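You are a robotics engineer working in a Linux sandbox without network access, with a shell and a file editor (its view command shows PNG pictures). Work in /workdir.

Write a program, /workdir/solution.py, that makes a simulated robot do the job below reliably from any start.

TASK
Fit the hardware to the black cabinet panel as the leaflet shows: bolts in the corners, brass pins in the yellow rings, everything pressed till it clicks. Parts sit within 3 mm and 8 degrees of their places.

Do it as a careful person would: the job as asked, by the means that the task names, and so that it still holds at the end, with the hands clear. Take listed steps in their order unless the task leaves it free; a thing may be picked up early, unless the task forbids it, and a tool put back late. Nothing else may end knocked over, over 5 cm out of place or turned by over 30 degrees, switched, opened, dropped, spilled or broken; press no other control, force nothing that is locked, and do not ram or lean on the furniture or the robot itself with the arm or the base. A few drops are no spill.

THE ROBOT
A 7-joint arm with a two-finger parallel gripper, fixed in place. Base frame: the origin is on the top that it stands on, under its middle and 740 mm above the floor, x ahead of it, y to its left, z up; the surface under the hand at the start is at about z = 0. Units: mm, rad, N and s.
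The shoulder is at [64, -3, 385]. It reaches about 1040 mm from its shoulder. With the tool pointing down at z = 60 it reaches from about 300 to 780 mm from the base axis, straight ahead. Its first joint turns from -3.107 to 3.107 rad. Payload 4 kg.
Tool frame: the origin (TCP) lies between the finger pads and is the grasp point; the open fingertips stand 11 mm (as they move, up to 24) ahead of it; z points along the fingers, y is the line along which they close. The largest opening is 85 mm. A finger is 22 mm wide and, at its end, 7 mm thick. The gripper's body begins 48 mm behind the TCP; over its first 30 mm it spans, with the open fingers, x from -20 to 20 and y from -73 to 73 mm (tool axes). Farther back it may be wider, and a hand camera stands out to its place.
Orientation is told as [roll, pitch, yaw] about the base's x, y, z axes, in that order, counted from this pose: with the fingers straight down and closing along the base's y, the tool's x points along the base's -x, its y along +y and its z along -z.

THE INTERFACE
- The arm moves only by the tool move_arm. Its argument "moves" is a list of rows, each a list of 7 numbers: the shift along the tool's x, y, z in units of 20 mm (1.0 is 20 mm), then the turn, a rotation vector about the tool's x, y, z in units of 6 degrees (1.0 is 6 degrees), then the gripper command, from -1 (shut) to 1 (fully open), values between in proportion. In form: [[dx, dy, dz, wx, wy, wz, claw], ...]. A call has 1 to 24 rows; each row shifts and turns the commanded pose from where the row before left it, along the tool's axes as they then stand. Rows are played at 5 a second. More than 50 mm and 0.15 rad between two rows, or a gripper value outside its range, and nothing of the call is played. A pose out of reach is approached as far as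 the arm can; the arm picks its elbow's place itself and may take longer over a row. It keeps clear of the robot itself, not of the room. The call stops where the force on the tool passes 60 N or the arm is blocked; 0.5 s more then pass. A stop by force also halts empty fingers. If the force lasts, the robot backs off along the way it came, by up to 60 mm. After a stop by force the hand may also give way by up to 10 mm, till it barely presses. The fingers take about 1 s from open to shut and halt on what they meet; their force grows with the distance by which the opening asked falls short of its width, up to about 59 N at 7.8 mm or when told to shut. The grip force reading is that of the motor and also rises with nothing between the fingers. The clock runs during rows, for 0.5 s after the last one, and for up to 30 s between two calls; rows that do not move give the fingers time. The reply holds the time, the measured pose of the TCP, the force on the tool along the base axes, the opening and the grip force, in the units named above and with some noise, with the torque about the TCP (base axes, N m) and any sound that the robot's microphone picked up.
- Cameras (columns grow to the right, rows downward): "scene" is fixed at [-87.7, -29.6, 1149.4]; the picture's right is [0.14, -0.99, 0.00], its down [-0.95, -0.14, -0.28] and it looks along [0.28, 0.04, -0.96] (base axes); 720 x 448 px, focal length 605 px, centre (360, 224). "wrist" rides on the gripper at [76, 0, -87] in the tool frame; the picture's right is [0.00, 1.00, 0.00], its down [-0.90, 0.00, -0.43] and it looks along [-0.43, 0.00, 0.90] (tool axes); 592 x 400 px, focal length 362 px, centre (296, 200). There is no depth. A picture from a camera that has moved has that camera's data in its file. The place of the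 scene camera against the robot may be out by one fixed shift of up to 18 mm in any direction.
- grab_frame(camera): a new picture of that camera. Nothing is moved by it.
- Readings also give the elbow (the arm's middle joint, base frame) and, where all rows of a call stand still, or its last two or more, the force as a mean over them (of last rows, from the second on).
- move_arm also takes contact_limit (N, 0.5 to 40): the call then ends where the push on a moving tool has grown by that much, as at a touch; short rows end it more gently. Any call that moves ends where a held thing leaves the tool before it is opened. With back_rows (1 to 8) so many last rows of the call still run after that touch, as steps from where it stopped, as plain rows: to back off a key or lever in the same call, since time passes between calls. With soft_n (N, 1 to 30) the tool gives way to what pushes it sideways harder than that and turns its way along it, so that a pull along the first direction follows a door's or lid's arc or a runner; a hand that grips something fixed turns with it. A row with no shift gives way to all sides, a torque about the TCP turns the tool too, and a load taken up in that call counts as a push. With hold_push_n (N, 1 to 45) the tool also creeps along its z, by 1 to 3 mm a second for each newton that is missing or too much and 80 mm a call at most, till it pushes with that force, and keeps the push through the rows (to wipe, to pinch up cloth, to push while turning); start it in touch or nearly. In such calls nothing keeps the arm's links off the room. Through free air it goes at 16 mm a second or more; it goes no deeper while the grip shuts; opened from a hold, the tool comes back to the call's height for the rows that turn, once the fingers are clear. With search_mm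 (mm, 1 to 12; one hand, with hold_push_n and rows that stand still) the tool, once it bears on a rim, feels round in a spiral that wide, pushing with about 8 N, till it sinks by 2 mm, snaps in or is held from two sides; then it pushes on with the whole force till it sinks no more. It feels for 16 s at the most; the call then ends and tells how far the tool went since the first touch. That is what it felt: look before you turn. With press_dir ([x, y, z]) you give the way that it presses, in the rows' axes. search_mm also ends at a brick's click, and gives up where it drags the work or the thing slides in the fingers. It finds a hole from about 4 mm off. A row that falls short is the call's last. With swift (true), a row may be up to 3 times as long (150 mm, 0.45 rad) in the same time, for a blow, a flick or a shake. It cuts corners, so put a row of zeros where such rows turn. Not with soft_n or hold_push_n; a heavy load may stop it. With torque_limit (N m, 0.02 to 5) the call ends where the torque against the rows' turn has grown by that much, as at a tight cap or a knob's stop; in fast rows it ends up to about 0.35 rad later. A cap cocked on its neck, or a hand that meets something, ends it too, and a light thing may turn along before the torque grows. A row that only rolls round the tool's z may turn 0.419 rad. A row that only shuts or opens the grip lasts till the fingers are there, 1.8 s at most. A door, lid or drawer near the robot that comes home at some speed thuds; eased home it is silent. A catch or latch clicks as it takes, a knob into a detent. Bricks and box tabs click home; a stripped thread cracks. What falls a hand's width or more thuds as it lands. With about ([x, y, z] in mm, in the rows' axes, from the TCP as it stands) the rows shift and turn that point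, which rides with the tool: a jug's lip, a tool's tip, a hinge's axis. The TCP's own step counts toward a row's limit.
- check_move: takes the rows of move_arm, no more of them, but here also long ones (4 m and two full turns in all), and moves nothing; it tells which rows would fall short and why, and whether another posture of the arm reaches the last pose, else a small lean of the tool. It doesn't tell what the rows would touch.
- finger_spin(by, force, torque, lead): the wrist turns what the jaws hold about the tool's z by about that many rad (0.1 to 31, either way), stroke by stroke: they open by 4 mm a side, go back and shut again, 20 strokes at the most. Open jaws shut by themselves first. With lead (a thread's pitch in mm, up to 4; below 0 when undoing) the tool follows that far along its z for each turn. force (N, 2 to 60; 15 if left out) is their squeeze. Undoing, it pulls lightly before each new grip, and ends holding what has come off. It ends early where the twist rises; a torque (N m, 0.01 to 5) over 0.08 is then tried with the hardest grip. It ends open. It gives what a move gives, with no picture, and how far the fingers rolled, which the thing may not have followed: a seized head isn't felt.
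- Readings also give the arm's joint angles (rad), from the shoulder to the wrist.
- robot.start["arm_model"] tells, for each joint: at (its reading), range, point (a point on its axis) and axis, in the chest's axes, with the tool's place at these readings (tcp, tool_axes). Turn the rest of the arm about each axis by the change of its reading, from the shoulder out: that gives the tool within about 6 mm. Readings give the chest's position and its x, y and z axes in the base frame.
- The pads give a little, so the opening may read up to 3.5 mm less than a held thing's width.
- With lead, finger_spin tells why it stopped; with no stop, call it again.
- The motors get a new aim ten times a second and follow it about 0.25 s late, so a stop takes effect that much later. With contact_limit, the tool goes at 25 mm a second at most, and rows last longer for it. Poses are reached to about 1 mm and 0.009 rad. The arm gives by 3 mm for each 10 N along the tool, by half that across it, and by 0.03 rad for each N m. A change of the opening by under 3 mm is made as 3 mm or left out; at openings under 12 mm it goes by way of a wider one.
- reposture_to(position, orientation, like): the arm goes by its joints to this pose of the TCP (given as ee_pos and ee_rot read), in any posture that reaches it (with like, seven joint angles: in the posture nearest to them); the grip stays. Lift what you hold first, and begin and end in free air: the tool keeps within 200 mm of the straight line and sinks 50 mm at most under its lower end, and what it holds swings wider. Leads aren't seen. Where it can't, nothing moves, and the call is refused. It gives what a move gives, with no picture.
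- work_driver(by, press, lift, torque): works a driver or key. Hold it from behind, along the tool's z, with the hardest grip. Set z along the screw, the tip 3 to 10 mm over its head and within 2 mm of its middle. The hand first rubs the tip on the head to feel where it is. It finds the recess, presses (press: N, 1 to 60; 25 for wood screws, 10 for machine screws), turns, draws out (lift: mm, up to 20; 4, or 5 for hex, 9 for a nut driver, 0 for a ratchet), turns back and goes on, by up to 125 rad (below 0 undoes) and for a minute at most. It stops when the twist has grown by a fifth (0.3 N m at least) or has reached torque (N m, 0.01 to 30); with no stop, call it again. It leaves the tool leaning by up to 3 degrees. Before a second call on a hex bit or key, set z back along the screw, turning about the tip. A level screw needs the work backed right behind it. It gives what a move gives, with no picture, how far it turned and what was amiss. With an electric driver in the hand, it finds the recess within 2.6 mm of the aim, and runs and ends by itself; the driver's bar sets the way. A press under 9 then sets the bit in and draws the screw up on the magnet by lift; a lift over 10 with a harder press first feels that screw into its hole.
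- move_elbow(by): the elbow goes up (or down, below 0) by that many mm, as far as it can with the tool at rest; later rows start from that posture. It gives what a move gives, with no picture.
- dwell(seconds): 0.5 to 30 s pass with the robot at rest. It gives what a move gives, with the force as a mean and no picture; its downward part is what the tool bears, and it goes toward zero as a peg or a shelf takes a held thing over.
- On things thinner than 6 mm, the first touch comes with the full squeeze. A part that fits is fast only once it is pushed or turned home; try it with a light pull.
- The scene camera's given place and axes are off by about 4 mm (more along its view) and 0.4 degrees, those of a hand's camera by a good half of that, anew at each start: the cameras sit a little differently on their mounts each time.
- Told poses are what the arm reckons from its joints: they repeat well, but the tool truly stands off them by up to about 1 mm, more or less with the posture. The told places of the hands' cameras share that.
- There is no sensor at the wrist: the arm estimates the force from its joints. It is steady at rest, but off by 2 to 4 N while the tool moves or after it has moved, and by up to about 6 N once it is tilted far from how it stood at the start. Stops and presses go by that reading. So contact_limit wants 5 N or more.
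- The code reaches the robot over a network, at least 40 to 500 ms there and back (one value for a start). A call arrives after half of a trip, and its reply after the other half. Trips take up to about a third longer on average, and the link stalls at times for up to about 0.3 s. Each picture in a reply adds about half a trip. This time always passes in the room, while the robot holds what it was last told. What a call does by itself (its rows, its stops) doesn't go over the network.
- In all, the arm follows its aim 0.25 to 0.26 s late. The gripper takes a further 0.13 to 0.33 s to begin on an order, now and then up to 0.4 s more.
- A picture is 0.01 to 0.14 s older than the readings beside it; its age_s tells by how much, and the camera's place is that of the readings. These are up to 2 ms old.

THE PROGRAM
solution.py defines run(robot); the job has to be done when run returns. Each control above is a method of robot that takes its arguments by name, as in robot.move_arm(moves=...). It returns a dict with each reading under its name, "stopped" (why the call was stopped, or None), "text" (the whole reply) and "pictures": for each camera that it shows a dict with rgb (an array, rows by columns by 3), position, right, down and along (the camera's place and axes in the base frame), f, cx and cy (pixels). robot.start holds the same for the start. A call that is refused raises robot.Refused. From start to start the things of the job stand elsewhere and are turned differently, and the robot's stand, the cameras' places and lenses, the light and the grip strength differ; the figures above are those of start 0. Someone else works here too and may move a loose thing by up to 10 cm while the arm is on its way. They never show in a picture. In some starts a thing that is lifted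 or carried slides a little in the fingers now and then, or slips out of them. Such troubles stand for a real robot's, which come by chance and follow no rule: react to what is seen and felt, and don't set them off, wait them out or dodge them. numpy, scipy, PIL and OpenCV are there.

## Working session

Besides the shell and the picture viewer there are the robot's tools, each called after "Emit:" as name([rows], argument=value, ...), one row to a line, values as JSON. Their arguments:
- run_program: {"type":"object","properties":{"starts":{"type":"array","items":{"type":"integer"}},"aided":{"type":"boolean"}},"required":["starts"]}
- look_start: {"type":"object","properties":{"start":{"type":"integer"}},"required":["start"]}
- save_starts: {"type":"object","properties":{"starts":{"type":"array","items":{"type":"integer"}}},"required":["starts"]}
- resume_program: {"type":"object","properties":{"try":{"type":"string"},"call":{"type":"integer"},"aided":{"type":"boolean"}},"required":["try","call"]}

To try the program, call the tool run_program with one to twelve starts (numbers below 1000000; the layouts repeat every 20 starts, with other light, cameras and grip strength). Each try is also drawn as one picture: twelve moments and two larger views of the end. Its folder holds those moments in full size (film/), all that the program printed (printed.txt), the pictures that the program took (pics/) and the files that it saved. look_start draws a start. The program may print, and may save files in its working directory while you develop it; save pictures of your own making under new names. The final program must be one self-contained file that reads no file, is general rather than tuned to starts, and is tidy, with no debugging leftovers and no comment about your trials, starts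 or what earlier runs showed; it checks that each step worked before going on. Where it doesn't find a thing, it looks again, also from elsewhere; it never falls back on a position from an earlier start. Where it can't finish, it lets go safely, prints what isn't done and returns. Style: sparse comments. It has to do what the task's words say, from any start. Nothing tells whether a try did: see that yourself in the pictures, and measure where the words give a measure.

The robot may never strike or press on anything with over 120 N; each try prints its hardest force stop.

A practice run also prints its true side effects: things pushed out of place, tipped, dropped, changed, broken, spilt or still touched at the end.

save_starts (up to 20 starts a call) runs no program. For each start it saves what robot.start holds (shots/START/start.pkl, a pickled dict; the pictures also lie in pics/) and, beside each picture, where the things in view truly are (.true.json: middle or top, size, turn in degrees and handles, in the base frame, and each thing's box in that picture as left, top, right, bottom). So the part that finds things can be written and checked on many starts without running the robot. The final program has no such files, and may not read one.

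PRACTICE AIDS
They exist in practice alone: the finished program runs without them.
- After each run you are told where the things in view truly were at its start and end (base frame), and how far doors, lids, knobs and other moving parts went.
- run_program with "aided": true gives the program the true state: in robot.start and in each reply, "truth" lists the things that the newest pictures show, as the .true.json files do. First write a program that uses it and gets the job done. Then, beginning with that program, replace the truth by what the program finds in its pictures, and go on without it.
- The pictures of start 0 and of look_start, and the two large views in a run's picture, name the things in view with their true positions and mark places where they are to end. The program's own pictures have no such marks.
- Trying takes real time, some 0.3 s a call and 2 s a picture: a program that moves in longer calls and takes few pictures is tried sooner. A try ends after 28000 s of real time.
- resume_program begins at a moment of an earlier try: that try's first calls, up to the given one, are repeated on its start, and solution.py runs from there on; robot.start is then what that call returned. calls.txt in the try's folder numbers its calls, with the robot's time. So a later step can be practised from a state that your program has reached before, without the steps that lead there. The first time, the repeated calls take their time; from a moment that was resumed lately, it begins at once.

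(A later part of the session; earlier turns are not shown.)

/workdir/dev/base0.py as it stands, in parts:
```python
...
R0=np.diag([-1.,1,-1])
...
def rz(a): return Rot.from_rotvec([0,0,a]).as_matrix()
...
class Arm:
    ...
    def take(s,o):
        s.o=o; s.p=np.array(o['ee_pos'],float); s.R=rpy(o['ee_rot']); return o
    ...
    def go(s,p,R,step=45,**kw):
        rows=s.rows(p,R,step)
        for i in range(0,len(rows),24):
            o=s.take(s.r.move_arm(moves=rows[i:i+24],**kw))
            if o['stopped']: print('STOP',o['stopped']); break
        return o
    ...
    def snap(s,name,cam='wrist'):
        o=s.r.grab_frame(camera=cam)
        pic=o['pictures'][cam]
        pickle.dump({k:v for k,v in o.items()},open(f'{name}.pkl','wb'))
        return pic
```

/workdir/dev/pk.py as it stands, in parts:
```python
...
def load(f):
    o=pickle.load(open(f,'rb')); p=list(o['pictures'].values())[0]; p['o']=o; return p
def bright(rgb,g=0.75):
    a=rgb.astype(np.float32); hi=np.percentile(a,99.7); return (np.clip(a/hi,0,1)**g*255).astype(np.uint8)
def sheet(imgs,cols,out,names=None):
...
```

```bash
cd /workdir; cat > dev/m2.py <<'E'
import sys; sys.path.insert(0,'/workdir/dev')
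from pk import *
I=[]
for s in range(20):
    st=pickle.load(open(f'shots/{s}/start.pkl','rb'))
    print(s,st['chest position'],st['joint angles'],np.round(st['pictures']['scene']['position']))
    if s in (1,6,7,13,14,18):
        p=st['pictures']['scene']
        Yb,Xb=np.meshgrid(np.arange(300,-300,-1.),np.arange(300,-300,-1.))
        P=np.stack([Xb,Yb,np.full_like(Xb,100)],-1)-p['position']
        d=P@p['along']; u=p['cx']+p['f']*(P@p['right'])/d-.5; v=p['cy']+p['f']*(P@p['down'])/d-.5
        o=bright(cv2.remap(p['rgb'],u.astype('f'),v.astype('f'),cv2.INTER_CUBIC),0.5)
        o[::100]=(255,0,0); o[:,::100]=(255,0,0)
        I.append(o)
sheet(I,3,'/tmp/a.png',[1,6,7,13,14,18])
E
python3 dev/m2.py
```

```text
0 [-0.0, -0.0, 384.8] [0.991, 0.38, -0.148, 1.735, 0.065, 1.031, 1.981] [ -88.  -30. 1149.]
1 [0.0, 0.1, 384.8] [-0.833, 0.305, 0.059, 1.833, -0.021, 1.004, -2.241] [ 196.  163. 1121.]
2 [0.0, 0.1, 384.9] [0.709, 0.843, 1.45, 1.515, -0.836, 1.518, -2.4] [ -31. -815.  719.]
3 [-0.2, 0.0, 384.8] [0.061, 0.668, -0.614, 1.44, 0.4, 1.161, 2.409] [-160.  160. 1423.]
4 [0.1, 0.1, 384.9] [1.082, 0.641, -0.099, 1.407, 0.068, 1.096, 1.948] [-203.  536.  883.]
5 [0.2, -0.1, 384.8] [0.389, 0.654, 0.812, 1.623, -0.52, 1.094, -2.578] [ -92.   44. 1489.]
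6 [-0.0, -0.0, 384.8] [0.201, 0.372, -0.456, 1.946, 0.209, 0.869, 2.375] [-613. -464.  402.]
7 [-0.1, 0.1, 384.9] [1.208, 0.408, -0.11, 1.782, 0.052, 0.955, 1.803] [   6. -788.  486.]
8 [-0.1, -0.2, 384.8] [0.3, 0.759, 0.819, 1.422, -0.565, 1.204, -2.559] [  18.  -34. 1132.]
9 [-0.0, 0.1, 385.0] [-0.26, 0.644, -0.883, 1.567, 0.525, 1.183, 2.412] [-137.  367. 1496.]
10 [-0.2, 0.0, 384.7] [0.211, 0.768, 0.808, 1.384, -0.562, 1.225, -2.499] [  28.  -71. 1134.]
11 [-0.1, 0.1, 384.7] [0.304, 0.73, 0.81, 1.433, -0.543, 1.211, -2.573] [  31.  -56. 1146.]
12 [-0.1, 0.0, 384.9] [0.367, 0.742, -0.379, 1.243, 0.271, 1.206, 2.391] [ -26.   36. 1144.]
13 [0.0, -0.0, 384.8] [0.836, 0.29, -0.11, 1.674, 0.031, 1.182, 2.187] [-195.  574.  868.]
14 [-0.2, -0.0, 384.8] [0.45, 0.648, 0.941, 1.576, -0.55, 1.204, -2.546] [-224.  156. 1433.]
15 [0.2, -0.1, 384.7] [0.627, 0.606, -0.145, 1.222, 0.086, 1.321, 2.374] [-160.  316. 1483.]
16 [-0.0, 0.2, 384.9] [0.063, 0.576, 0.695, 1.546, -0.391, 1.161, -2.433] [ -89.   26. 1104.]
17 [-0.0, 0.1, 384.7] [0.51, 0.342, -0.23, 1.847, 0.093, 0.965, 2.361] [  53.  408. 1006.]
18 [-0.1, -0.0, 384.8] [1.358, 0.436, -0.148, 1.648, 0.072, 1.063, 1.614] [-229.  682.  843.]
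19 [0.1, -0.0, 384.8] [-0.22, 0.49, 0.443, 1.436, -0.213, 1.262, -2.459] [ -31.   94. 1203.]
```

View /tmp/a.png

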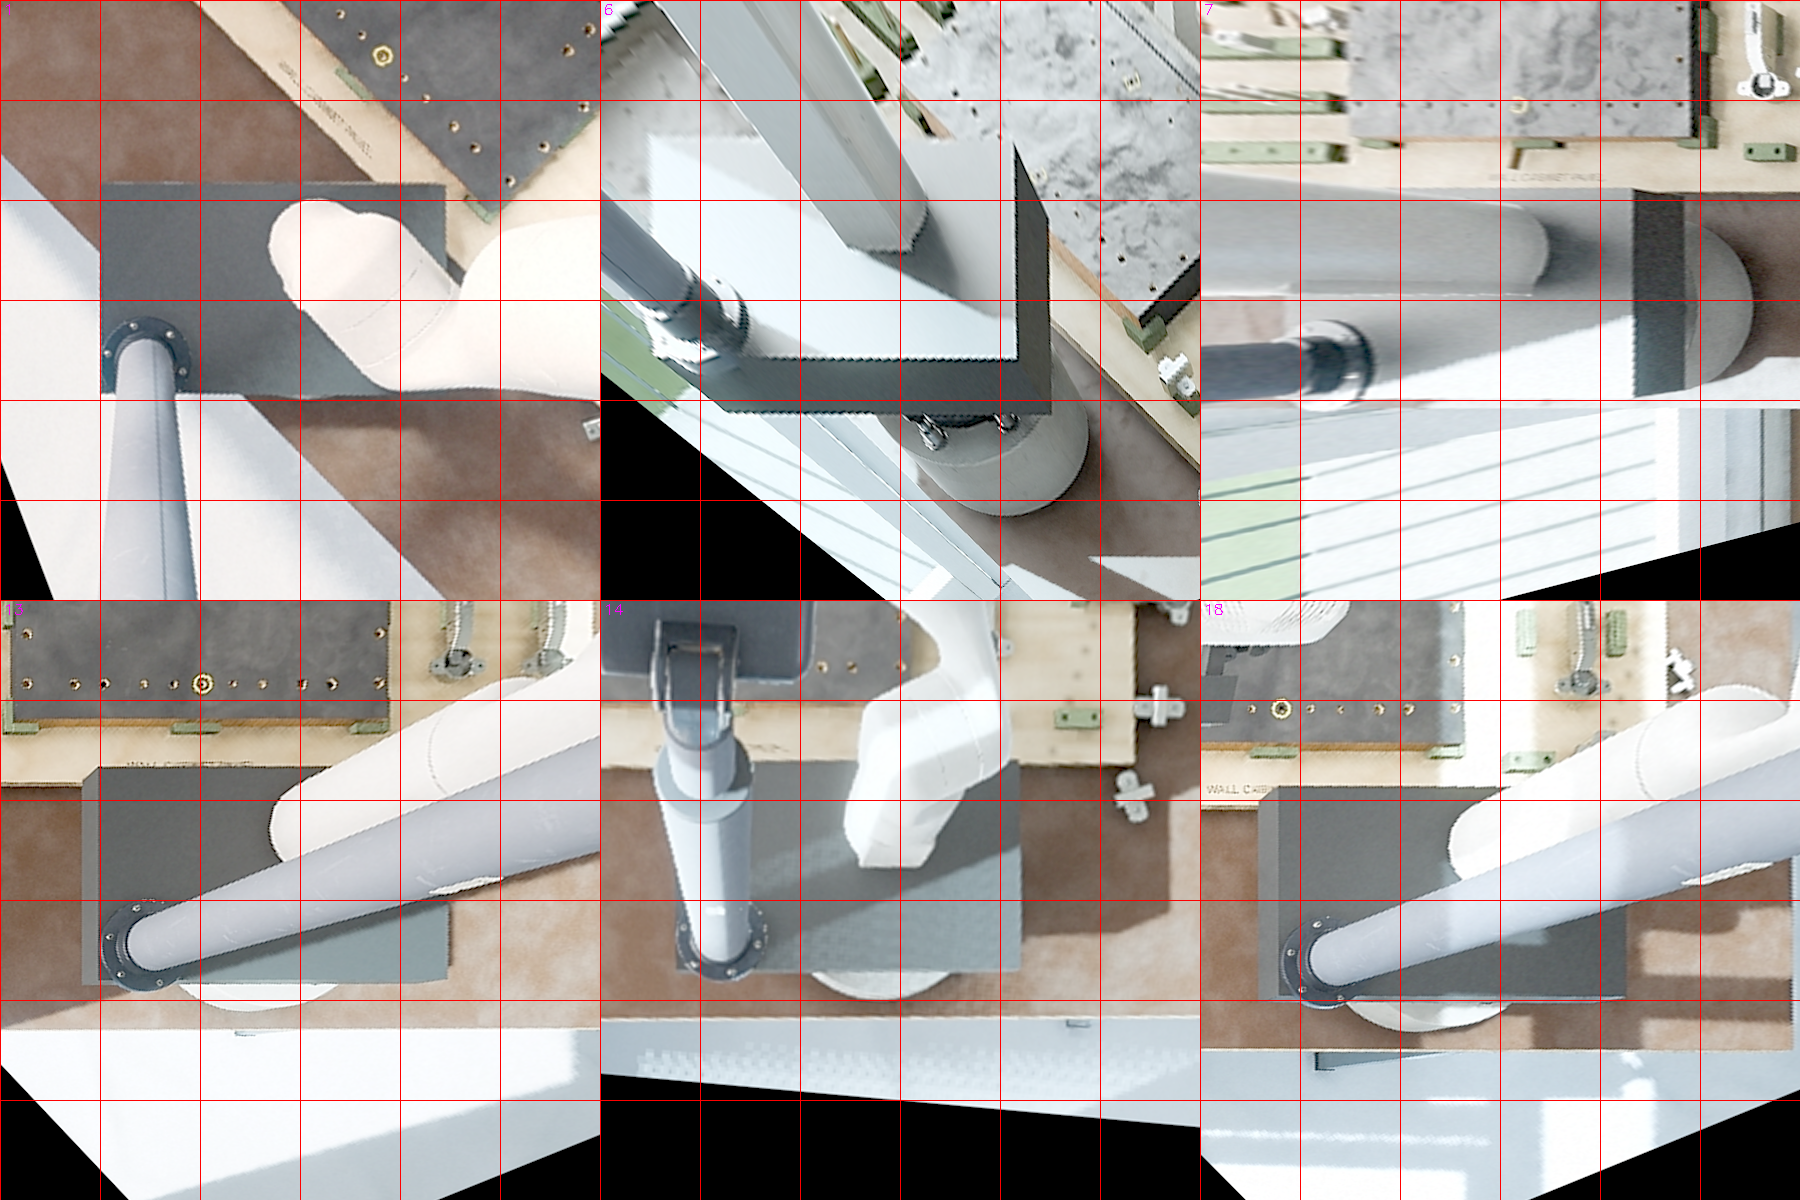

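```bash
cd /workdir; cat dev/base0.py > solution.py; cat >> solution.py <<'E'
def run(robot):
    a=Arm(robot)
    def sh(tag):
        o=a.o
        extra=[l for l in o['text'].split('\n') if l.split(':')[0] not in ('time','ee_pos','ee_rot','force','ft_torque','finger_gap','grip_force','joint angles','elbow','chest position','chest axes',"joints allow a turn about the tool's z of")]
        print(tag,o['time'],o['ee_pos'],o['ee_rot'],'F',o['force'],'gap',o['finger_gap'],o['grip_force'],o['stopped'],extra,[k for k in o if k not in K])
    K=set(robot.start)|{'truth',"joints allow a turn about the tool's z of"}
    def mv(rows,**kw):
        return a.take(robot.move_arm(moves=rows,**kw))
    R=rz(np.pi)@R0
    a.go([245,330,200],rz(np.pi*.6)@R0)
    a.g=-0.4
    a.go([245,330,120],R); sh('above')
    for i in range(2): mv([[0,0,0,0,0,0,a.g]]); sh('zero')
    for i in range(4): mv([[0.015,0,0,0,0,0,a.g]]); sh('+.3x')
    for i in range(4): mv([[-0.015,0,0,0,0,0,a.g]]); sh('-.3x')
    for i in range(3): a.go([245,330,110],R); sh('corr')
    a.snap('b0')
    a.go([245,330,66],R); sh('down')
    a.go([245,330,66],R); sh('down'); a.snap('b1')
    a.g=-1; mv([[0,0,0,0,0,0,-1]]); sh('shut'); a.snap('b2')
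    a.go([245,330,100],R,step=10); sh('up')
    a.go([238,259,90],R); a.go([238,259,86],R);a.go([238,259,86],R); sh('over'); a.snap('b3')
    for i in range(22):
        mv([[0,0,0.05,0,0,0,-1]]); sh('in')
        if a.o['force'][2]>48: break
    a.snap('b4')
    a.g=-0.4; mv([[0,0,0,0,0,0,a.g]]); sh('open')
    a.go([238,259,120],R); a.snap('b5'); print([t for t in a.r.grab_frame(camera='wrist')['truth'] if 'bolt' in t['name']])
E
```

```text
(no output)
```

Emit:
run_program(starts=[0], aided=true)

```text
start 0: the program ran to its end; ended at 48 s after 53 calls; force stops 0; side effects: none; picture: runs/005_start0/film.png
truly, at the start (base frame, mm): wooden dowel middle [307.0, 508.0, 19.0], turned 25.0 degrees; wooden dowel middle [356.0, 405.0, 19.0], turned -33.0 degrees; wooden dowel middle [185.0, 375.0, 30.0], turned -90.0 degrees; wooden dowel middle [338.0, 363.0, 19.0], turned -30.0 degrees; connecting bolt middle [245.0, 465.0, 39.0], turned -90.0 degrees; connecting bolt middle [245.0, 420.0, 39.0], turned -90.0 degrees; connecting bolt middle [245.0, 375.0, 39.0], turned -90.0 degrees; connecting bolt middle [245.0, 330.0, 39.0], turned -90.0 degrees; brass shelf pin middle [348.0, 473.0, 20.0], turned -19.0 degrees; brass shelf pin middle [397.0, 406.0, 20.0], turned 53.0 degrees; back panel clip middle [310.0, 385.0, 31.0], turned -90.0 degrees; back panel clip middle [345.0, 314.0, 22.0], turned -105.0 degrees; cross plate middle [185.0, -210.0, 27.0], turned -90.0 degrees; cross plate middle [169.0, -269.0, 25.0], turned -174.0 degrees; door hinge middle [272.0, -240.0, 26.0], turned 32.0 degrees; door hinge middle [290.0, -407.0, 11.0], turned 63.0 degrees
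truly, at the end (base frame, mm): wooden dowel middle [307.0, 508.0, 19.0], turned 25.0 degrees; wooden dowel middle [356.0, 405.0, 19.0], turned -33.0 degrees; wooden dowel middle [185.0, 375.0, 30.0], turned -90.0 degrees; wooden dowel middle [338.0, 363.0, 19.0], turned -30.0 degrees; connecting bolt middle [245.0, 465.0, 39.0], turned -90.0 degrees; connecting bolt middle [245.0, 420.0, 39.0], turned -90.0 degrees; connecting bolt middle [245.0, 375.0, 39.0], turned -90.0 degrees; connecting bolt middle [245.0, 330.0, 39.0], turned -90.0 degrees; brass shelf pin middle [348.0, 473.0, 20.0], turned -19.0 degrees; brass shelf pin middle [397.0, 406.0, 20.0], turned 53.0 degrees; back panel clip middle [310.0, 385.0, 31.0], turned -90.0 degrees; back panel clip middle [345.0, 314.0, 22.0], turned -105.0 degrees; cross plate middle [185.0, -210.0, 27.0], turned -90.0 degrees; cross plate middle [169.0, -269.0, 25.0], turned -174.0 degrees; door hinge middle [272.0, -240.0, 26.0], turned 32.0 degrees; door hinge middle [290.0, -407.0, 11.0], turned 63.0 degrees
 0.009, 2.379] F [0.4, 0.5, 0.2] gap 0.0 47.2 None [] []
in 28.4 [236.4, 323.8, 160.6] [-0.01, 0.009, 2.379] F [0.8, -0.1, 0.3] gap 0.0 47.3 None [] []
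in 29.3 [236.3, 323.7, 159.5] [-0.01, 0.009, 2.379] F [0.6, -0.8, 0.1] gap 0.0 47.7 None [] []
in 30.1 [236.2, 323.8, 158.4] [-0.018, 0.014, 2.381] F [0.7, -0.8, 0.0] gap 0.0 47.4 None [] []
in 31.0 [236.5, 323.8, 157.9] [-0.018, 0.014, 2.379] F [0.6, -0.5, 0.2] gap 0.0 46.8 None [] []
in 31.8 [236.5, 323.6, 156.6] [-0.018, 0.014, 2.379] F [0.4, -0.4, 0.3] gap 0.0 46.8 None [] []
in 32.7 [236.3, 323.4, 155.7] [-0.018, 0.014, 2.379] F [0.3, -0.3, 0.1] gap 0.0 46.9 None [] []
in 34.3 [236.3, 323.4, 155.7] [-0.018, 0.014, 2.379] F [0.4, -0.4, 0.1] gap 0.0 46.9 None [] []
in 35.3 [236.6, 322.9, 154.1] [-0.018, 0.014, 2.379] F [0.3, -0.2, -0.2] gap 0.0 47.4 None [] []
in 36.3 [236.6, 322.8, 153.1] [-0.018, 0.014, 2.379] F [0.3, -0.6, -0.3] gap 0.0 48.1 None [] []
in 37.3 [236.4, 322.6, 152.0] [-0.018, 0.014, 2.379] F [0.0, -0.7, -0.3] gap 0.0 47.7 None [] []
in 38.3 [236.7, 322.6, 151.2] [-0.014, 0.019, 2.372] F [0.1, -1.4, -0.2] gap 0.0 47.1 None [] []
in 39.9 [236.9, 321.8, 152.4] [-0.014, 0.017, 2.372] F [0.1, -1.3, -0.9] gap 0.0 47.3 None [] []
in 40.8 [236.9, 321.7, 150.9] [-0.014, 0.019, 2.372] F [-0.3, -1.0, -0.1] gap 0.0 47.5 None [] []
in 41.6 [237.0, 321.6, 150.0] [-0.014, 0.019, 2.372] F [0.0, -0.9, 0.6] gap 0.0 47.3 None [] []
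in 42.5 [236.9, 321.6, 148.8] [-0.014, 0.017, 2.373] F [-0.2, -0.3, 0.8] gap 0.0 46.7 None [] []
in 43.3 [236.8, 321.8, 147.8] [-0.014, 0.019, 2.374] F [-0.4, 0.0, 0.9] gap 0.0 47.4 None [] []
in 44.2 [236.8, 321.5, 146.7] [-0.014, 0.018, 2.374] F [0.0, -0.1, 0.7] gap 0.0 47.2 None [] []
in 45.0 [237.0, 321.8, 145.8] [-0.014, 0.018, 2.372] F [0.6, 0.4, 0.4] gap 0.0 47.4 None [] []
open 46.7 [236.9, 321.7, 145.7] [-0.014, 0.018, 2.372] F [0.5, 0.3, 0.4] gap 25.9 0.1 None ['mean force: [0.55, 0.28, 0.39]'] ['mean force']
[{'name': 'connecting bolt', 'centre': [245.0, 465.0, 39.0], 'size': [10.0, 10.0, 45.0], 'yaw': -90.0, 'tilt': 0, 'foot_top_z': [17.0, 61.0]}, {'name': 'connecting bolt', 'centre': [245.0, 420.0, 39.0], 'size': [10.0, 10.0, 45.0], 'yaw': -90.0, 'tilt': 0, 'foot_top_z': [17.0, 61.0]}, {'name': 'connecting bolt', 'centre': [245.0, 375.0, 39.0], 'size': [10.0, 10.0, 45.0], 'yaw': -90.0, 'tilt': 0, 'foot_top_z': [17.0, 61.0]}, {'name': 'connecting bolt', 'centre': [245.0, 330.0, 39.0], 'size': [10.0, 10.0, 45.0], 'yaw': -90.0, 'tilt': 0, 'foot_top_z': [17.0, 61.0]}]
```

```bash
cd /workdir; head -22 runs/005_start0/printed.txt | cut -c1-330; python3 -c "
import pickle
o=pickle.load(open('runs/005_start0/b0.pkl','rb')); print(o['text'])"
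```

```text
above 5.5 [244.2, 329.6, 171.0] [-0.003, 0.002, 2.335] F [1.7, -0.5, -0.3] gap 25.6 0.0 None ['out of reach, approached as far as the arm can: row 4 (row 4: joint 6, 7 at its end (1 is at the shoulder); short by 7.0 mm and 0.105 rad)'] ['out of reach, approached as far as the arm can']
zero 6.3 [244.0, 329.6, 171.1] [-0.003, 0.003, 2.335] F [1.6, -0.6, -0.4] gap 25.6 0.0 None ['mean force: [1.66, -0.61, -0.29]'] ['mean force']
zero 7.2 [244.0, 329.6, 171.0] [-0.003, 0.003, 2.335] F [1.7, -0.4, -0.3] gap 25.6 0.0 None ['mean force: [1.66, -0.6, -0.29]'] ['mean force']
+.3x 8.0 [243.9, 329.6, 171.0] [-0.003, 0.003, 2.335] F [1.7, -0.6, -0.2] gap 25.6 0.1 None [] []
+.3x 8.9 [244.0, 329.6, 171.0] [-0.003, 0.003, 2.335] F [1.7, -0.6, -0.3] gap 25.6 0.1 None [] []
+.3x 9.7 [243.9, 329.6, 171.0] [-0.003, 0.003, 2.335] F [1.6, -0.7, -0.3] gap 25.6 0.1 None [] []
+.3x 10.6 [244.0, 328.6, 171.2] [-0.003, 0.003, 2.335] F [1.3, 0.2, -0.1] gap 25.6 0.0 None [] []
-.3x 11.4 [244.0, 328.6, 171.2] [-0.003, 0.003, 2.335] F [1.4, 0.2, -0.3] gap 25.6 0.1 None [] []
-.3x 12.3 [244.0, 328.6, 171.2] [-0.003, 0.003, 2.335] F [1.5, 0.0, -0.2] gap 25.6 0.1 None [] []
-.3x 13.1 [243.8, 329.9, 171.1] [-0.003, 0.003, 2.335] F [0.6, 0.1, -0.9] gap 25.6 0.1 None [] []
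-.3x 14.0 [243.8, 329.9, 171.1] [-0.003, 0.003, 2.335] F [0.6, 0.0, -0.7] gap 25.6 0.0 None [] []
corr 14.8 [243.0, 329.6, 171.0] [-0.004, 0.004, 2.342] F [0.8, 0.2, -0.4] gap 25.6 0.0 None ['out of reach, approached as far as the arm can: row 1 (row 1: joint 6, 7 at its end (1 is at the shoulder); short by 10.0 mm and 0.122 rad)'] ['out of reach, approached as far as the arm can']
corr 15.8 [241.9, 329.3, 169.9] [-0.004, 0.003, 2.344] F [0.3, 0.1, -0.6] gap 25.6 0.1 None ['out of reach, approached as far as the arm can: row 1 (row 1: joint 6, 7 at its end (1 is at the shoulder); short by 10.0 mm and 0.122 rad)'] ['out of reach, approached as far as the arm can']
corr 16.6 [240.8, 329.3, 169.8] [-0.003, 0.003, 2.353] F [0.7, 0.8, -0.9] gap 25.6 0.1 None ['out of reach, approached as far as the arm can: row 1 (row 1: joint 6, 7 at its end (1 is at the shoulder); short by 10.0 mm and 0.122 rad)'] ['out of reach, approached as far as the arm can']
down 17.7 [240.8, 327.6, 168.8] [-0.01, 0.008, 2.353] F [-0.2, 0.4, -1.0] gap 25.6 0.0 None ['out of reach, approached as far as the arm can: row 1 (row 1: joint 6, 7 at its end (1 is at the shoulder); short by 17.0 mm and 0.122 rad)'] ['out of reach, approached as far as the arm can']
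down 18.6 [239.9, 327.7, 168.9] [-0.011, 0.009, 2.361] F [-0.3, 0.4, -0.9] gap 25.6 0.1 None ['out of reach, approached as far as the arm can: row 1 (row 1: joint 6, 7 at its end (1 is at the shoulder); short by 17.0 mm and 0.122 rad)'] ['out of reach, approached as far as the arm can']
shut 20.3 [240.0, 327.7, 168.9] [-0.011, 0.009, 2.361] F [-0.3, 0.5, -0.9] gap 0.0 47.8 None ['mean force: [-0.25, 0.44, -0.84]'] ['mean force']
up 21.4 [239.0, 326.3, 167.6] [-0.011, 0.009, 2.361] F [-0.3, 0.6, -0.8] gap 0.0 47.6 None ['out of reach, approached as far as the arm can: row 1 (row 1: joint 6, 7 at its end (1 is at the shoulder); short by 10.0 mm and 0.105 rad)'] ['out of reach, approached as far as the arm can']
over 23.9 [236.4, 323.5, 165.1] [-0.01, 0.009, 2.379] F [0.7, 0.9, 0.5] gap 0.0 47.9 None ['out of reach, approached as far as the arm can: row 1 (row 1: joint 6, 7 at its end (1 is at the shoulder); short by 16.0 mm and 0.122 rad)'] ['out of reach, approached as far as the arm can']
in 25.0 [236.5, 323.5, 165.3] [-0.01, 0.009, 2.379] F [1.0, 1.0, 0.6] gap 0.0 47.5 None [] []
in 25.9 [236.6, 323.9, 164.0] [-0.01, 0.009, 2.379] F [1.1, 0.6, 0.6] gap 0.0 47.7 None [] []
in 26.7 [236.4, 323.7, 162.7] [-0.01, 0.009, 2.379] F [1.1, 0.4, 0.0] gap 0.0 47.0 None [] []
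taken
```

```bash
cd /workdir; mkdir -p src; cat > src/a_head.py <<'E'
"""Fits the cabinet hardware to the panel in the leaflet's order."""
import itertools

import cv2
import numpy as np
from scipy import ndimage
from scipy.optimize import least_squares
from scipy.spatial.transform import Rotation

DEG = np.pi / 180
EX, EY, EZ = np.eye(3)
DOWN = np.diag([-1.0, 1.0, -1.0])


class Trouble(Exception):
    """A step did not work out."""


# ---------------------------------------------------------------- geometry

def unit(v):
    v = np.asarray(v, float)
    return v / np.linalg.norm(v, axis=-1, keepdims=True)


def turn(w):
    return cv2.Rodrigues(np.asarray(w, float))[0]


def turn_of(R):
    return Rotation.from_matrix(R).as_rotvec()


def wrap(a):
    return (a + np.pi) % (2 * np.pi) - np.pi


def pose(p=(0, 0, 0), R=None):
    T = np.eye(4)
    T[:3, 3] = p
    if R is not None:
        T[:3, :3] = R
    return T


def flat(x, y, z, yaw=0.0):
    return pose((x, y, z), turn(EZ * yaw))


def inv(T):
    return pose(-T[:3, :3].T @ T[:3, 3], T[:3, :3].T)


def carry(T, points):
    return np.asarray(points, float) @ T[:3, :3].T + T[:3, 3]


def shifted(T, d):
    return pose(T[:3, 3] + d, T[:3, :3])


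def nudged(T, step):
    """T shifted by step[:3] and turned about its own origin by step[3:]."""
    return pose(T[:3, 3] + step[:3], turn(step[3:]) @ T[:3, :3])


def apart(A, B):
    return np.linalg.norm(A[:3, 3] - B[:3, 3]), np.linalg.norm(turn_of(A[:3, :3].T @ B[:3, :3]))


def between(A, B, t):
    w = turn_of(A[:3, :3].T @ B[:3, :3])
    return pose(A[:3, 3] * (1 - t) + B[:3, 3] * t, A[:3, :3] @ turn(w * t))


def heading(v):
    return np.arctan2(v[1], v[0])


def tool_axes(yaw, lean=0.0):
    """Fingers down, camera on the side opposite to yaw; a positive lean raises the camera."""
    return turn(EZ * yaw) @ turn(EY * lean) @ DOWN

E
cat > src/b_kin.py <<'E'

# ---------------------------------------------------------------- the arm

class Kinematics:
    """Joint angles of the arm with its elbow up, good to a few degrees."""

    def __init__(self, start):
        model = start["arm_model"]
        chest = np.array(start["chest position"], float)
        self.at = np.array(model["at"])
        self.points = np.array(model["point"]) + chest
        self.axes = unit(model["axis"])
        axes = Rotation.from_matrix(np.array(model["tool_axes"]).T).as_matrix()
        self.tool = pose(np.array(model["tcp"]) + chest, axes)
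        self.zero, points, self.zero_axes = self.chain(np.zeros(7))
        self.shoulder = np.array([points[0][0], points[0][1], points[1][2]])
        self.upper = points[3][2] - points[1][2]
        self.fore = points[5][2] - points[3][2]
        self.hand = self.zero[2, 3] - points[5][2]
        self.signs = np.sign(self.zero_axes[np.arange(7), [2, 1, 2, 1, 2, 1, 2]])

    def chain(self, q):
        T, points, axes = np.eye(4), [], []
        for point, axis, angle in zip(self.points, self.axes, q - self.at):
            points.append(carry(T, point))
            axes.append(T[:3, :3] @ axis)
            R = turn(axis * angle)
            T = T @ pose(point - R @ point, R)
        return T @ self.tool, np.array(points), np.array(axes)

    def forward(self, q):
        return self.chain(q)[0]

    def solve(self, T):
        """The joint angles for a tool pose, or None if it is out of reach."""
        w = T[:3, 3] - self.hand * T[:3, 2] - self.shoulder
        c = (w @ w - self.upper ** 2 - self.fore ** 2) / (2 * self.upper * self.fore)
        if not np.cos(2.5) < c < np.cos(0.25) or np.hypot(w[0], w[1]) < 120:
            return None
        elbow = np.arccos(c)
        lift = np.arctan2(np.hypot(w[0], w[1]), w[2]) - np.arctan2(
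            self.fore * np.sin(elbow), self.upper + self.fore * c)
        W = (turn(EZ * heading(w)) @ turn(EY * (lift + elbow))).T @ T[:3, :3] @ self.zero[:3, :3].T
        wrist = np.arctan2(W[1, 2], W[0, 2]), np.arccos(np.clip(W[2, 2], -1, 1)), np.arctan2(W[2, 1], -W[2, 0])
        return np.array([heading(w), lift, 0, elbow, *wrist]) * self.signs

    def strain(self, T):
        """0 for an easy pose, rising toward the joints' ends, infinite past them."""
        q = self.solve(T)
        if q is None:
            return np.inf
        q = np.abs(q)
        room = np.array([2.9 - q[0], 2.5 - q[3], q[3] - 0.25, 2.7 - q[4], 1.97 - q[5], q[5] - 0.25, 2.9 - q[6]])
        if room.min() < 0:
            return np.inf
        return float(np.sum(np.clip(1 - room / [0.3, 0.12, 0.4, 0.5, 0.25, 0.3, 0.4], 0, 1) ** 2))

E
cat > dev/t_kin.py <<'E'
exec(open('/workdir/src/a_head.py').read()); exec(open('/workdir/src/b_kin.py').read())
import pickle,glob
st=pickle.load(open('/workdir/shots/0/start.pkl','rb'))
k=Kinematics(st); np.set_printoptions(precision=3,suppress=True)
print(k.zero,k.zero_axes,k.shoulder,k.upper,k.fore,k.hand,k.signs,k.chain(np.zeros(7))[1])
for f in glob.glob('/workdir/runs/004_start0/*.pkl')[:8]:
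    o=pickle.load(open(f,'rb')); T=pose(o['ee_pos'],Rotation.from_euler('xyz',o['ee_rot']).as_matrix()@DOWN)
    q=k.solve(T); print(apart(k.forward(np.array(o['joint angles'])),T), q, q is not None and apart(k.forward(q),T))
E
python3 dev/t_kin.py
```

```text
[[  -1.      -0.       0.      60.172]
 [   0.      -1.       0.       1.473]
 [   0.       0.       1.    1429.493]
 [   0.       0.       0.       1.   ]] [[ 0.  0.  1.]
 [ 0.  1.  0.]
 [-0. -0. -1.]
 [ 0.  1.  0.]
 [-0. -0. -1.]
 [ 0.  1.  0.]
 [-0. -0. -1.]] [ 60.    0.  384.8] 420.8332109835639 314.3593213499007 309.4999941636463 [ 1.  1. -1.  1. -1.  1. -1.] [[  60.       0.     256.5  ]
 [  60.041   -5.353  384.8  ]
 [  60.018  -11.76   595.182]
 [  60.031   -5.36   805.633]
 [  60.051    0.992 1014.077]
 [  60.128    1.136 1119.993]
 [  60.104    1.428 1287.393]]Traceback (most recent call last):
  File "/workdir/dev/t_kin.py", line 7, in <module>
    o=pickle.load(open(f,'rb')); T=pose(o['ee_pos'],Rotation.from_euler('xyz',o['ee_rot']).as_matrix()@DOWN)
                                        ~^^^^^^^^^^
KeyError: 'ee_pos'
```

```bash
cd /workdir; python3 - <<'E'
exec(open('/workdir/src/a_head.py').read()); exec(open('/workdir/src/b_kin.py').read())
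import pickle,glob
o=pickle.load(open('runs/004_start0/top1.pkl','rb')); print({k:(v if k not in('pictures','truth') else None) for k,v in o.items()})
np.set_printoptions(precision=4,suppress=True)
k=Kinematics(pickle.load(open('/workdir/shots/0/start.pkl','rb')))
for s in range(0,20,3):
    o=pickle.load(open(f'/workdir/shots/{s}/start.pkl','rb'))
    T=pose(o['ee_pos'],Rotation.from_euler('xyz',o['ee_rot']).as_matrix()@DOWN)
    w=o['pictures']['wrist']; C=pose(w['position'],np.array([w['right'],w['down'],w['along']]).T)
    M=inv(T)@C
    q=k.solve(T); print(M[:3,3],M[:3,2],M[:3,0],np.round(apart(k.forward(np.array(o['joint angles'])),T),3), q, np.round(apart(k.forward(q),T),3))
E
```

```text
{'stopped': None, 'text': 'taken', 'taken': '', 'truth': None, 'pictures': None}
[ 75.7     -0.0514 -87.7   ] [-0.4294  0.0019  0.9031] [-0.0001  1.     -0.0021] [0.22  0.003] [ 1.101   0.373  -0.      1.7389 -0.0001  1.0298  2.0386] [1.368 0.   ]
[ 75.6   0.  -87.6] [-0.43    0.0007  0.9029] [-0.0005  1.     -0.001 ] [0.336 0.002] [ 0.4167  0.5829 -0.      1.4564 -0.0001  1.1024  2.7248] [1.363 0.   ]
[ 75.7  -0.1 -87.5] [-0.4317  0.      0.902 ] [-0.0001  1.     -0.0001] [0.948 0.002] [ 0.5524  0.3296 -0.      1.9591 -0.0001  0.853   2.5892] [1.365 0.   ]
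[ 75.7998  -0.1516 -87.3   ] [-0.4312  0.0008  0.9023] [ 0.0011  1.     -0.0002] [0.365 0.   ] [ 0.2744  0.4785 -0.      1.5893 -0.      1.0739  2.8651] [1.367 0.   ]
[ 75.5254  -0.1    -87.3512] [-0.4295  0.0007  0.9031] [-0.0006  1.     -0.001 ] [1.04  0.002] [ 0.5637  0.7048 -0.      1.2535  0.0011  1.1817  2.5774] [1.359 0.   ]
[ 75.5   0.3 -87.3] [-0.4296 -0.0002  0.903 ] [-0.0001  1.      0.0002] [0.867 0.002] [ 0.7079  0.5967 -0.      1.2268 -0.0001  1.3181  2.4336] [1.362 0.   ]
[ 75.4     -0.1748 -87.3998] [-0.4309  0.0009  0.9024] [ 0.0001  1.     -0.0009] [0.672 0.002] [ 1.4645  0.43   -0.      1.6517  0.0002  1.0618  1.6769] [1.376 0.   ]
```

```bash
cd /workdir; cat > dev/hand0.py <<'E'

class Hand:
    def __init__(self, robot):
        self.robot = robot
        self.kin = Kinematics(robot.start)
        self.claw = 1.0
        self.read(robot.start)
        self.aim = self.T

    def read(self, reply):
        self.reply = reply
        self.T = pose(reply["ee_pos"], Rotation.from_euler("xyz", reply["ee_rot"]).as_matrix() @ DOWN)
        self.q = np.array(reply["joint angles"])
        self.gap = reply["finger_gap"]
        self.force = np.array(reply.get("mean force", reply["force"]))
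        return reply

    def play(self, poses, **options):
        rows, at = [], self.aim
        for T in poses:
            D = inv(at) @ T
            rows.append([float(v) for v in (*D[:3, 3] / 20, *turn_of(D[:3, :3]) / (6 * DEG), self.claw)])
            at = T
        for i in range(0, len(rows), 24):
            reply = self.read(self.robot.move_arm(moves=rows[i:i + 24], **options))
            if reply["stopped"] or "out of reach" in reply["text"]:
                print('STOP',extra(reply))
                self.aim = self.T
                return False
        self.aim = at
        return True

    def steps(self, A, B, step=45):
        d, a = apart(A, B)
        n = int(max(1, np.ceil(d / step), np.ceil(a / 0.14)))
        return [between(A, B, (i + 1) / n) for i in range(n)]

    def line(self, T, step=45, **options):
        return self.play(self.steps(self.aim, T, step), **options)

    def grip(self, gap):
        self.claw = gap / 42.5 - 1
        self.play([self.aim])

    def travel(self, T, height=170):
        A = shifted(self.aim, EZ * max(0, height - self.aim[2, 3]))
        B = shifted(T, EZ * max(0, height - T[2, 3]))
        qa, qb = self.q, self.kin.solve(B)
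        assert qb is not None, 'unreachable'
        Fa, Fb = self.kin.forward(qa), self.kin.forward(qb)
        path = []
        for t in np.linspace(0, 1, 41):
            F = self.kin.forward(qa + (qb - qa) * t)
            p = F[:3, 3] + (A - Fa)[:3, 3] * (1 - t) + (B - Fb)[:3, 3] * t
            p[2] = A[2, 3] * (1 - t) + B[2, 3] * t
            path.append(pose(p, F[:3, :3]))
        path[-1] = B
        poses = self.steps(self.aim, A)
        for P, N in zip(path[1:], path[2:] + [None]):
            if N is None or apart(poses[-1], N)[0] > 45 or apart(poses[-1], N)[1] > 0.14:
                poses += self.steps(poses[-1], P)
        return self.play(poses + self.steps(B, T))

    def snap(self, name, cam='wrist'):
        import pickle
        o = self.robot.grab_frame(camera=cam)
        o['T'] = self.T; o['gap'] = self.gap; o['q'] = self.q
        pickle.dump(o, open(f'{name}.pkl', 'wb'))
        return o

    def sh(self, tag):
        o = self.reply
        print(tag, o['time'], o['ee_pos'], 'err', np.round(self.T[:3,3]-self.aim[:3,3],1), round(apart(self.T,self.aim)[1],3), 'F', self.force, 'gap', o['finger_gap'], o['grip_force'], o['stopped'] or '', extra(o) or '')

def extra(o):
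    return [l for l in o['text'].split('\n') if l.split(':')[0] not in ('mean force','time','ee_pos','ee_rot','force','ft_torque','finger_gap','grip_force','joint angles','elbow','chest position','chest axes',"joints allow a turn about the tool's z of")]
E
cat src/a_head.py src/b_kin.py dev/hand0.py > solution.py; cat >> solution.py <<'E'
def run(robot):
    h=Hand(robot)
    h.grip(25)
    for k,(x,y,yaw) in enumerate([(400,200,-2),(350,-200,2.5),(245,330,-1.5)]):
        T=pose((x,y,120),tool_axes(yaw))
        h.travel(T); h.sh('arrive'); print(h.q,np.round(h.kin.solve(T),3))
        for amp in (0,1):
            seq=[]
            for i,s in enumerate((3,-2.2,1.6,-1.1,0.7,-0.4,0)):
                seq.append(nudged(T,np.array([1,1,1,0.002,0.002,0.004])*s))
            h.play(seq); h.sh('dither')
        for i in range(3):
            e=T[:3,3]-h.T[:3,3]
            h.play([shifted(h.aim,e*0.7)]); print('   corr',np.round(h.T[:3,3]-T[:3,3],1),round(apart(h.T,T)[1],3))
    R=tool_axes(-1.5)
    h.snap('b0')
    h.line(pose((245,330,66),R),step=15); h.sh('down'); h.snap('b1')
    h.grip(0); h.sh('shut'); h.snap('b2')
    h.line(pose((245,330,100),R),step=10); h.sh('up')
    h.line(pose((238,259,100),R)); h.line(pose((238,259,86),R),step=5); h.sh('over'); h.snap('b3')
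    for i in range(30):
        h.line(shifted(h.aim,-EZ)); h.sh('in')
        if h.force[2]>45: break
    h.snap('b4')
    h.grip(25); h.sh('open')
    h.line(pose((238,259,120),R)); print([t for t in h.snap('b5')['truth'] if 'bolt' in t['name']])
E
```

```text
(no output)
```

Emit:
run_program(starts=[0], aided=true)

```text
start 0: the program ran to its end; ended at 74 s after 62 calls; force stops 0; side effects: none; picture: runs/006_start0/film.png
truly, at the start (base frame, mm): wooden dowel middle [307.0, 508.0, 19.0], turned 25.0 degrees; wooden dowel middle [356.0, 405.0, 19.0], turned -33.0 degrees; wooden dowel middle [185.0, 375.0, 30.0], turned -90.0 degrees; wooden dowel middle [338.0, 363.0, 19.0], turned -30.0 degrees; connecting bolt middle [245.0, 465.0, 39.0], turned -90.0 degrees; connecting bolt middle [245.0, 420.0, 39.0], turned -90.0 degrees; connecting bolt middle [245.0, 375.0, 39.0], turned -90.0 degrees; connecting bolt middle [245.0, 330.0, 39.0], turned -90.0 degrees; brass shelf pin middle [348.0, 473.0, 20.0], turned -19.0 degrees; brass shelf pin middle [397.0, 406.0, 20.0], turned 53.0 degrees; back panel clip middle [310.0, 385.0, 31.0], turned -90.0 degrees; back panel clip middle [345.0, 314.0, 22.0], turned -105.0 degrees; cross plate middle [185.0, -210.0, 27.0], turned -90.0 degrees; cross plate middle [169.0, -269.0, 25.0], turned -174.0 degrees; door hinge middle [272.0, -240.0, 26.0], turned 32.0 degrees; door hinge middle [290.0, -407.0, 11.0], turned 63.0 degrees
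truly, at the end (base frame, mm): wooden dowel middle [307.0, 508.0, 19.0], turned 25.0 degrees; wooden dowel middle [185.0, 375.0, 30.0], turned -90.0 degrees; wooden dowel middle [338.0, 363.0, 19.0], turned -30.0 degrees; connecting bolt middle [245.0, 465.0, 39.0], turned -90.0 degrees; connecting bolt middle [245.0, 420.0, 39.0], turned -90.0 degrees; connecting bolt middle [245.0, 375.0, 39.0], turned -90.0 degrees; connecting bolt middle [238.0, 259.0, 45.0], turned -91.0 degrees; brass shelf pin middle [348.0, 473.0, 20.0], turned -19.0 degrees; back panel clip middle [345.0, 314.0, 22.0], turned -105.0 degrees; cross plate middle [185.0, -210.0, 27.0], turned -90.0 degrees; cross plate middle [169.0, -269.0, 25.0], turned -174.0 degrees; door hinge middle [272.0, -240.0, 26.0], turned 32.0 degrees; door hinge middle [290.0, -407.0, 11.0], turned 63.0 degrees; hinge cover middle [423.0, -210.0, 32.0], turned -90.0 degrees; hinge cover middle [423.0, -310.0, 32.0], turned -90.0 degrees; hanger cover middle [405.0, 350.0, 25.0], turned -90.0 degrees
-0.1  2.1] 0.005 F [1.  0.6 4.7] gap 7.7 58.7  
in 53.8 [237.9, 258.9, 77.7] err [-0.1 -0.1  2.7] 0.005 F [0.9 0.4 5.6] gap 7.7 58.2  
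in 54.6 [237.8, 259.0, 77.0] err [-0.2  0.   3. ] 0.005 F [1.  0.1 6.5] gap 7.7 59.0  
in 55.5 [237.8, 259.0, 76.7] err [-0.2  0.   3.7] 0.005 F [ 0.8 -0.2  7.8] gap 7.7 57.8  
in 56.3 [237.9, 259.1, 76.0] err [-0.1  0.1  4. ] 0.005 F [ 1.  -0.4  9. ] gap 7.7 57.9  
in 57.2 [237.9, 259.1, 75.6] err [-0.1  0.1  4.6] 0.005 F [ 1.  -0.9 10.6] gap 7.7 58.5  
in 58.1 [237.9, 258.8, 74.4] err [-0.1 -0.2  4.4] 0.005 F [ 0.3 -0.7  9.7] gap 7.7 58.3  
in 58.9 [238.0, 259.0, 72.8] err [0.  0.  3.8] 0.005 F [-0.1 -0.8  9.2] gap 7.7 58.4  ['heard: snap']
in 59.8 [238.0, 259.0, 72.4] err [0.  0.  4.4] 0.005 F [-0.3 -0.8  9.5] gap 7.7 58.7  
in 60.6 [238.1, 258.9, 72.0] err [ 0.1 -0.1  5. ] 0.005 F [-0.3 -1.1 12.4] gap 7.7 58.5  
in 61.5 [238.2, 259.0, 72.0] err [0.2 0.  6. ] 0.005 F [-0.4 -1.3 13. ] gap 7.7 58.3  
in 62.4 [238.2, 259.0, 72.0] err [0.2 0.  7. ] 0.005 F [-0.5 -1.4 15.8] gap 7.7 58.4  
in 63.2 [238.3, 259.0, 71.9] err [0.3 0.  7.9] 0.005 F [-0.5 -2.  18.1] gap 7.7 58.4  
in 64.1 [238.4, 259.0, 71.9] err [0.4 0.  8.9] 0.006 F [-0.9 -2.1 20.9] gap 7.7 58.6  
in 65.0 [238.4, 259.0, 71.9] err [0.4 0.  9.9] 0.006 F [-1.  -2.5 23.6] gap 7.7 58.7  
in 65.8 [238.4, 259.0, 71.9] err [ 0.4  0.  10.9] 0.007 F [-1.1 -2.8 26.1] gap 7.7 58.5  
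in 66.7 [238.4, 259.0, 71.9] err [ 0.4  0.  11.9] 0.007 F [-1.3 -3.1 29.1] gap 7.7 58.6  
in 67.5 [238.4, 259.0, 71.9] err [ 0.4  0.  12.9] 0.007 F [-1.5 -3.4 31.5] gap 7.7 58.1  
in 68.3 [238.4, 259.0, 71.9] err [ 0.4  0.  13.9] 0.007 F [-1.7 -3.7 34.2] gap 7.7 58.6  
in 69.2 [238.4, 258.9, 71.2] err [ 0.4 -0.1 14.2] 0.008 F [-2.3 -4.1 34.9] gap 7.7 58.6  
in 70.0 [238.4, 259.3, 69.5] err [ 0.4  0.3 13.5] 0.008 F [-2.1 -4.4 35.7] gap 7.7 58.6  
open 72.1 [237.9, 259.0, 69.4] err [-0.1  0.  13.4] 0.008 F [-0.08 -0.68  0.21] gap 24.8 0.1  
[{'name': 'connecting bolt', 'centre': [245.0, 465.0, 39.0], 'size': [10.0, 10.0, 45.0], 'yaw': -90.0, 'tilt': 0, 'foot_top_z': [17.0, 61.0]}, {'name': 'connecting bolt', 'centre': [245.0, 420.0, 39.0], 'size': [10.0, 10.0, 45.0], 'yaw': -90.0, 'tilt': 0, 'foot_top_z': [17.0, 61.0]}, {'name': 'connecting bolt', 'centre': [245.0, 375.0, 39.0], 'size': [10.0, 10.0, 45.0], 'yaw': -90.0, 'tilt': 0, 'foot_top_z': [17.0, 61.0]}, {'name': 'connecting bolt', 'centre': [238.0, 259.0, 45.0], 'size': [10.0, 10.0, 45.0], 'yaw': -91.0, 'tilt': 0, 'foot_top_z': [23.0, 67.0]}]
```

```bash
cd /workdir; head -32 runs/006_start0/printed.txt | cut -c1-200
```

```text
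arrive 6.9 [399.9, 200.2, 119.4] err [-0.1  0.2 -0.6] 0.004 F [ 0.7 -0.7 -0.3] gap 24.8 0.0  
[ 0.733  0.682  0.286  2.039 -0.394  0.476  0.988] [ 0.532  0.671 -0.     2.034 -0.     0.436  0.61 ]
dither 8.9 [400.3, 200.1, 119.6] err [ 0.3  0.1 -0.4] 0.002 F [ 0.4 -0.4  0.5] gap 24.8 0.1  
dither 11.0 [400.4, 200.2, 120.2] err [0.4 0.2 0.2] 0.002 F [ 0.3 -0.2  0.7] gap 24.8 0.0  
   corr [0.4 0.2 0.3] 0.002
   corr [0.4 0.2 0.3] 0.002
   corr [-0.4  0.2  0. ] 0.003
arrive 17.8 [350.8, -200.0, 120.5] err [0.8 0.  0.5] 0.005 F [-0.7 -0.2  0.5] gap 24.8 0.0  
[-0.143  0.702  0.646  2.19  -0.881  0.525  0.831] [-0.604  0.627 -0.     2.173  0.     0.342 -0.038]
dither 19.9 [350.9, -199.9, 120.3] err [0.9 0.1 0.3] 0.003 F [0.6 0.1 0.1] gap 24.8 0.0  
dither 21.9 [350.8, -200.2, 120.3] err [ 0.8 -0.2  0.3] 0.003 F [ 1.3 -0.3 -1. ] gap 24.8 0.0  
   corr [ 0.9 -0.3  0.4] 0.003
   corr [0.3 0.2 0.4] 0.003
   corr [0.1 0.2 0. ] 0.003
arrive 29.9 [245.0, 329.6, 120.0] err [ 0.  -0.4  0. ] 0.002 F [ 1.6 -0.4 -0.1] gap 24.8 0.1  
[ 1.187  0.654  0.18   2.094 -0.269  0.414  0.846] [ 1.06   0.653 -0.     2.088 -0.     0.4    0.582]
dither 32.0 [244.9, 330.1, 120.3] err [-0.1  0.1  0.3] 0.005 F [ 1.1 -0.6  0.5] gap 24.8 0.1  
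dither 34.0 [244.6, 329.6, 119.9] err [-0.4 -0.4 -0.1] 0.006 F [ 2.  -0.6 -0.6] gap 24.8 0.1  
   corr [0.5 0.9 0.9] 0.006
   corr [-0.3 -0.4 -0.4] 0.006
   corr [-0.3 -0.4 -0.2] 0.006
down 38.3 [244.9, 330.2, 66.0] err [-0.1  0.2  0. ] 0.005 F [-0.2 -1.1 -0.2] gap 24.8 0.1  
shut 40.1 [244.8, 329.9, 66.0] err [-0.2 -0.1  0. ] 0.005 F [-0.07 -1.01  0.39] gap 7.7 58.1  
up 41.8 [244.8, 329.7, 101.2] err [-0.2 -0.3  1.2] 0.005 F [0.2 0.4 0.8] gap 7.7 58.8  
over 44.1 [238.1, 258.9, 86.1] err [ 0.1 -0.1  0.1] 0.005 F [ 1.7  1.3 -0.4] gap 7.7 58.4  
in 45.2 [238.1, 259.2, 85.1] err [0.1 0.2 0.1] 0.005 F [ 1.6  1.1 -0.5] gap 7.7 58.2  
in 46.0 [238.2, 259.2, 83.9] err [ 0.2  0.2 -0.1] 0.005 F [ 2.   0.8 -0.4] gap 7.7 58.4  
in 46.9 [238.1, 259.2, 82.9] err [ 0.1  0.2 -0.1] 0.005 F [ 0.8  0.7 -0.7] gap 7.7 58.5  
in 47.8 [238.1, 259.1, 83.0] err [0.1 0.1 1. ] 0.005 F [ 1.   0.8 -0.5] gap 7.7 58.5  
in 48.7 [237.8, 259.0, 81.7] err [-0.2  0.   0.7] 0.005 F [-0.3  0.3 -0.3] gap 7.7 59.0  
in 49.5 [237.9, 258.9, 80.7] err [-0.1 -0.1  0.7] 0.005 F [0.6 0.1 0.3] gap 7.7 58.8  
in 50.4 [237.8, 258.9, 80.2] err [-0.2 -0.1  1.2] 0.005 F [0.7 0.7 1.9] gap 7.7 58.8  
```

```bash
cd /workdir; cat src/a_head.py src/b_kin.py dev/hand0.py > solution.py; cat >> solution.py <<'E'
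def run(robot):
    h=Hand(robot)
    def tr(name,n='x'): print([ (t['centre'],t['yaw'],t['tilt']) for t in h.snap(n)['truth'] if name in t['name']])
    def touch(z0):
        T=h.aim.copy(); T[2,3]=z0+3; h.line(T,step=15)
        for i in range(12):
            h.line(shifted(h.aim,-EZ*1.5))
            if h.T[2,3]-h.aim[2,3]>2.8: break
        print('touch gap',h.gap,'tip',round(h.T[2,3]-33,2),h.force)
        h.line(shifted(h.aim,EZ*15))
    h.grip(0)
    h.travel(pose((380,100,80),tool_axes(np.pi)))
    for g in (0,8,18,28,42,60):
        h.grip(g); touch(33+24)
    h.grip(8)
    for lean in (-30,30,45,60):
        h.travel(pose((350,70,80),tool_axes(-np.pi/2,lean*DEG)),height=100); print(lean,h.q); touch(33+26)
    h.grip(22)
    h.travel(pose((356,405,70),tool_axes((57-180)*DEG)))
    h.line(pose((356,405,15+25),h.aim[:3,:3]),step=10); h.sh('down'); h.snap('d0'); h.grip(0); h.sh('shut'); h.snap('d1')
    h.travel(pose((340,70,70),tool_axes(-np.pi/2)),height=120); h.snap('d2')
    h.line(pose((340,70,33+25),h.aim[:3,:3]),step=5); h.sh('put'); h.grip(20); h.line(shifted(h.aim,EZ*40)); tr('dowel','d3')
    R=tool_axes(-np.pi/2,60*DEG)
    print(R)
    a=np.array([0,1.,0]); corner=np.array([340,70,34.])-a*8
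    T=pose(corner-R@np.array([-11,0,24]),R)
    h.travel(shifted(T,EZ*25),height=100); h.snap('d4')
    h.line(T,step=5); h.sh('low'); h.snap('d5'); h.grip(0); h.sh('shut'); tr('dowel','d6')
    tip=carry(inv(h.T),[340,85,37]); ax=h.T[:3,:3].T@a; print(tip,ax)
    h.line(shifted(h.aim,EZ*30),step=10); tr('dowel','d7')
    R=tool_axes(np.pi*0.9,-30*DEG)
    T=pose(np.array([290,259,33])-R@tip,R); print(R@ax)
    h.travel(shifted(T,EZ*15),height=120); tr('dowel','d8')
    h.line(shifted(T,EZ*2),step=5); h.snap('d9')
    for i in range(14):
        h.line(shifted(h.aim,-EZ*1.5)); h.sh('in')
        if h.force[2]>20: break
    tr('dowel','d10')
    h.line(h.T); h.grip(20); h.line(shifted(h.aim,EZ*30)); tr('dowel','d11')
    h.grip(0)
    h.travel(pose((290,259,90),tool_axes(np.pi)),height=100)
    for i in range(14):
        h.line(shifted(h.aim,-EZ*2)); h.sh('press')
        if h.force[2]>30: break
    h.line(shifted(h.aim,EZ*40)); tr('dowel','d12')
E
```

```text
(no output)
```

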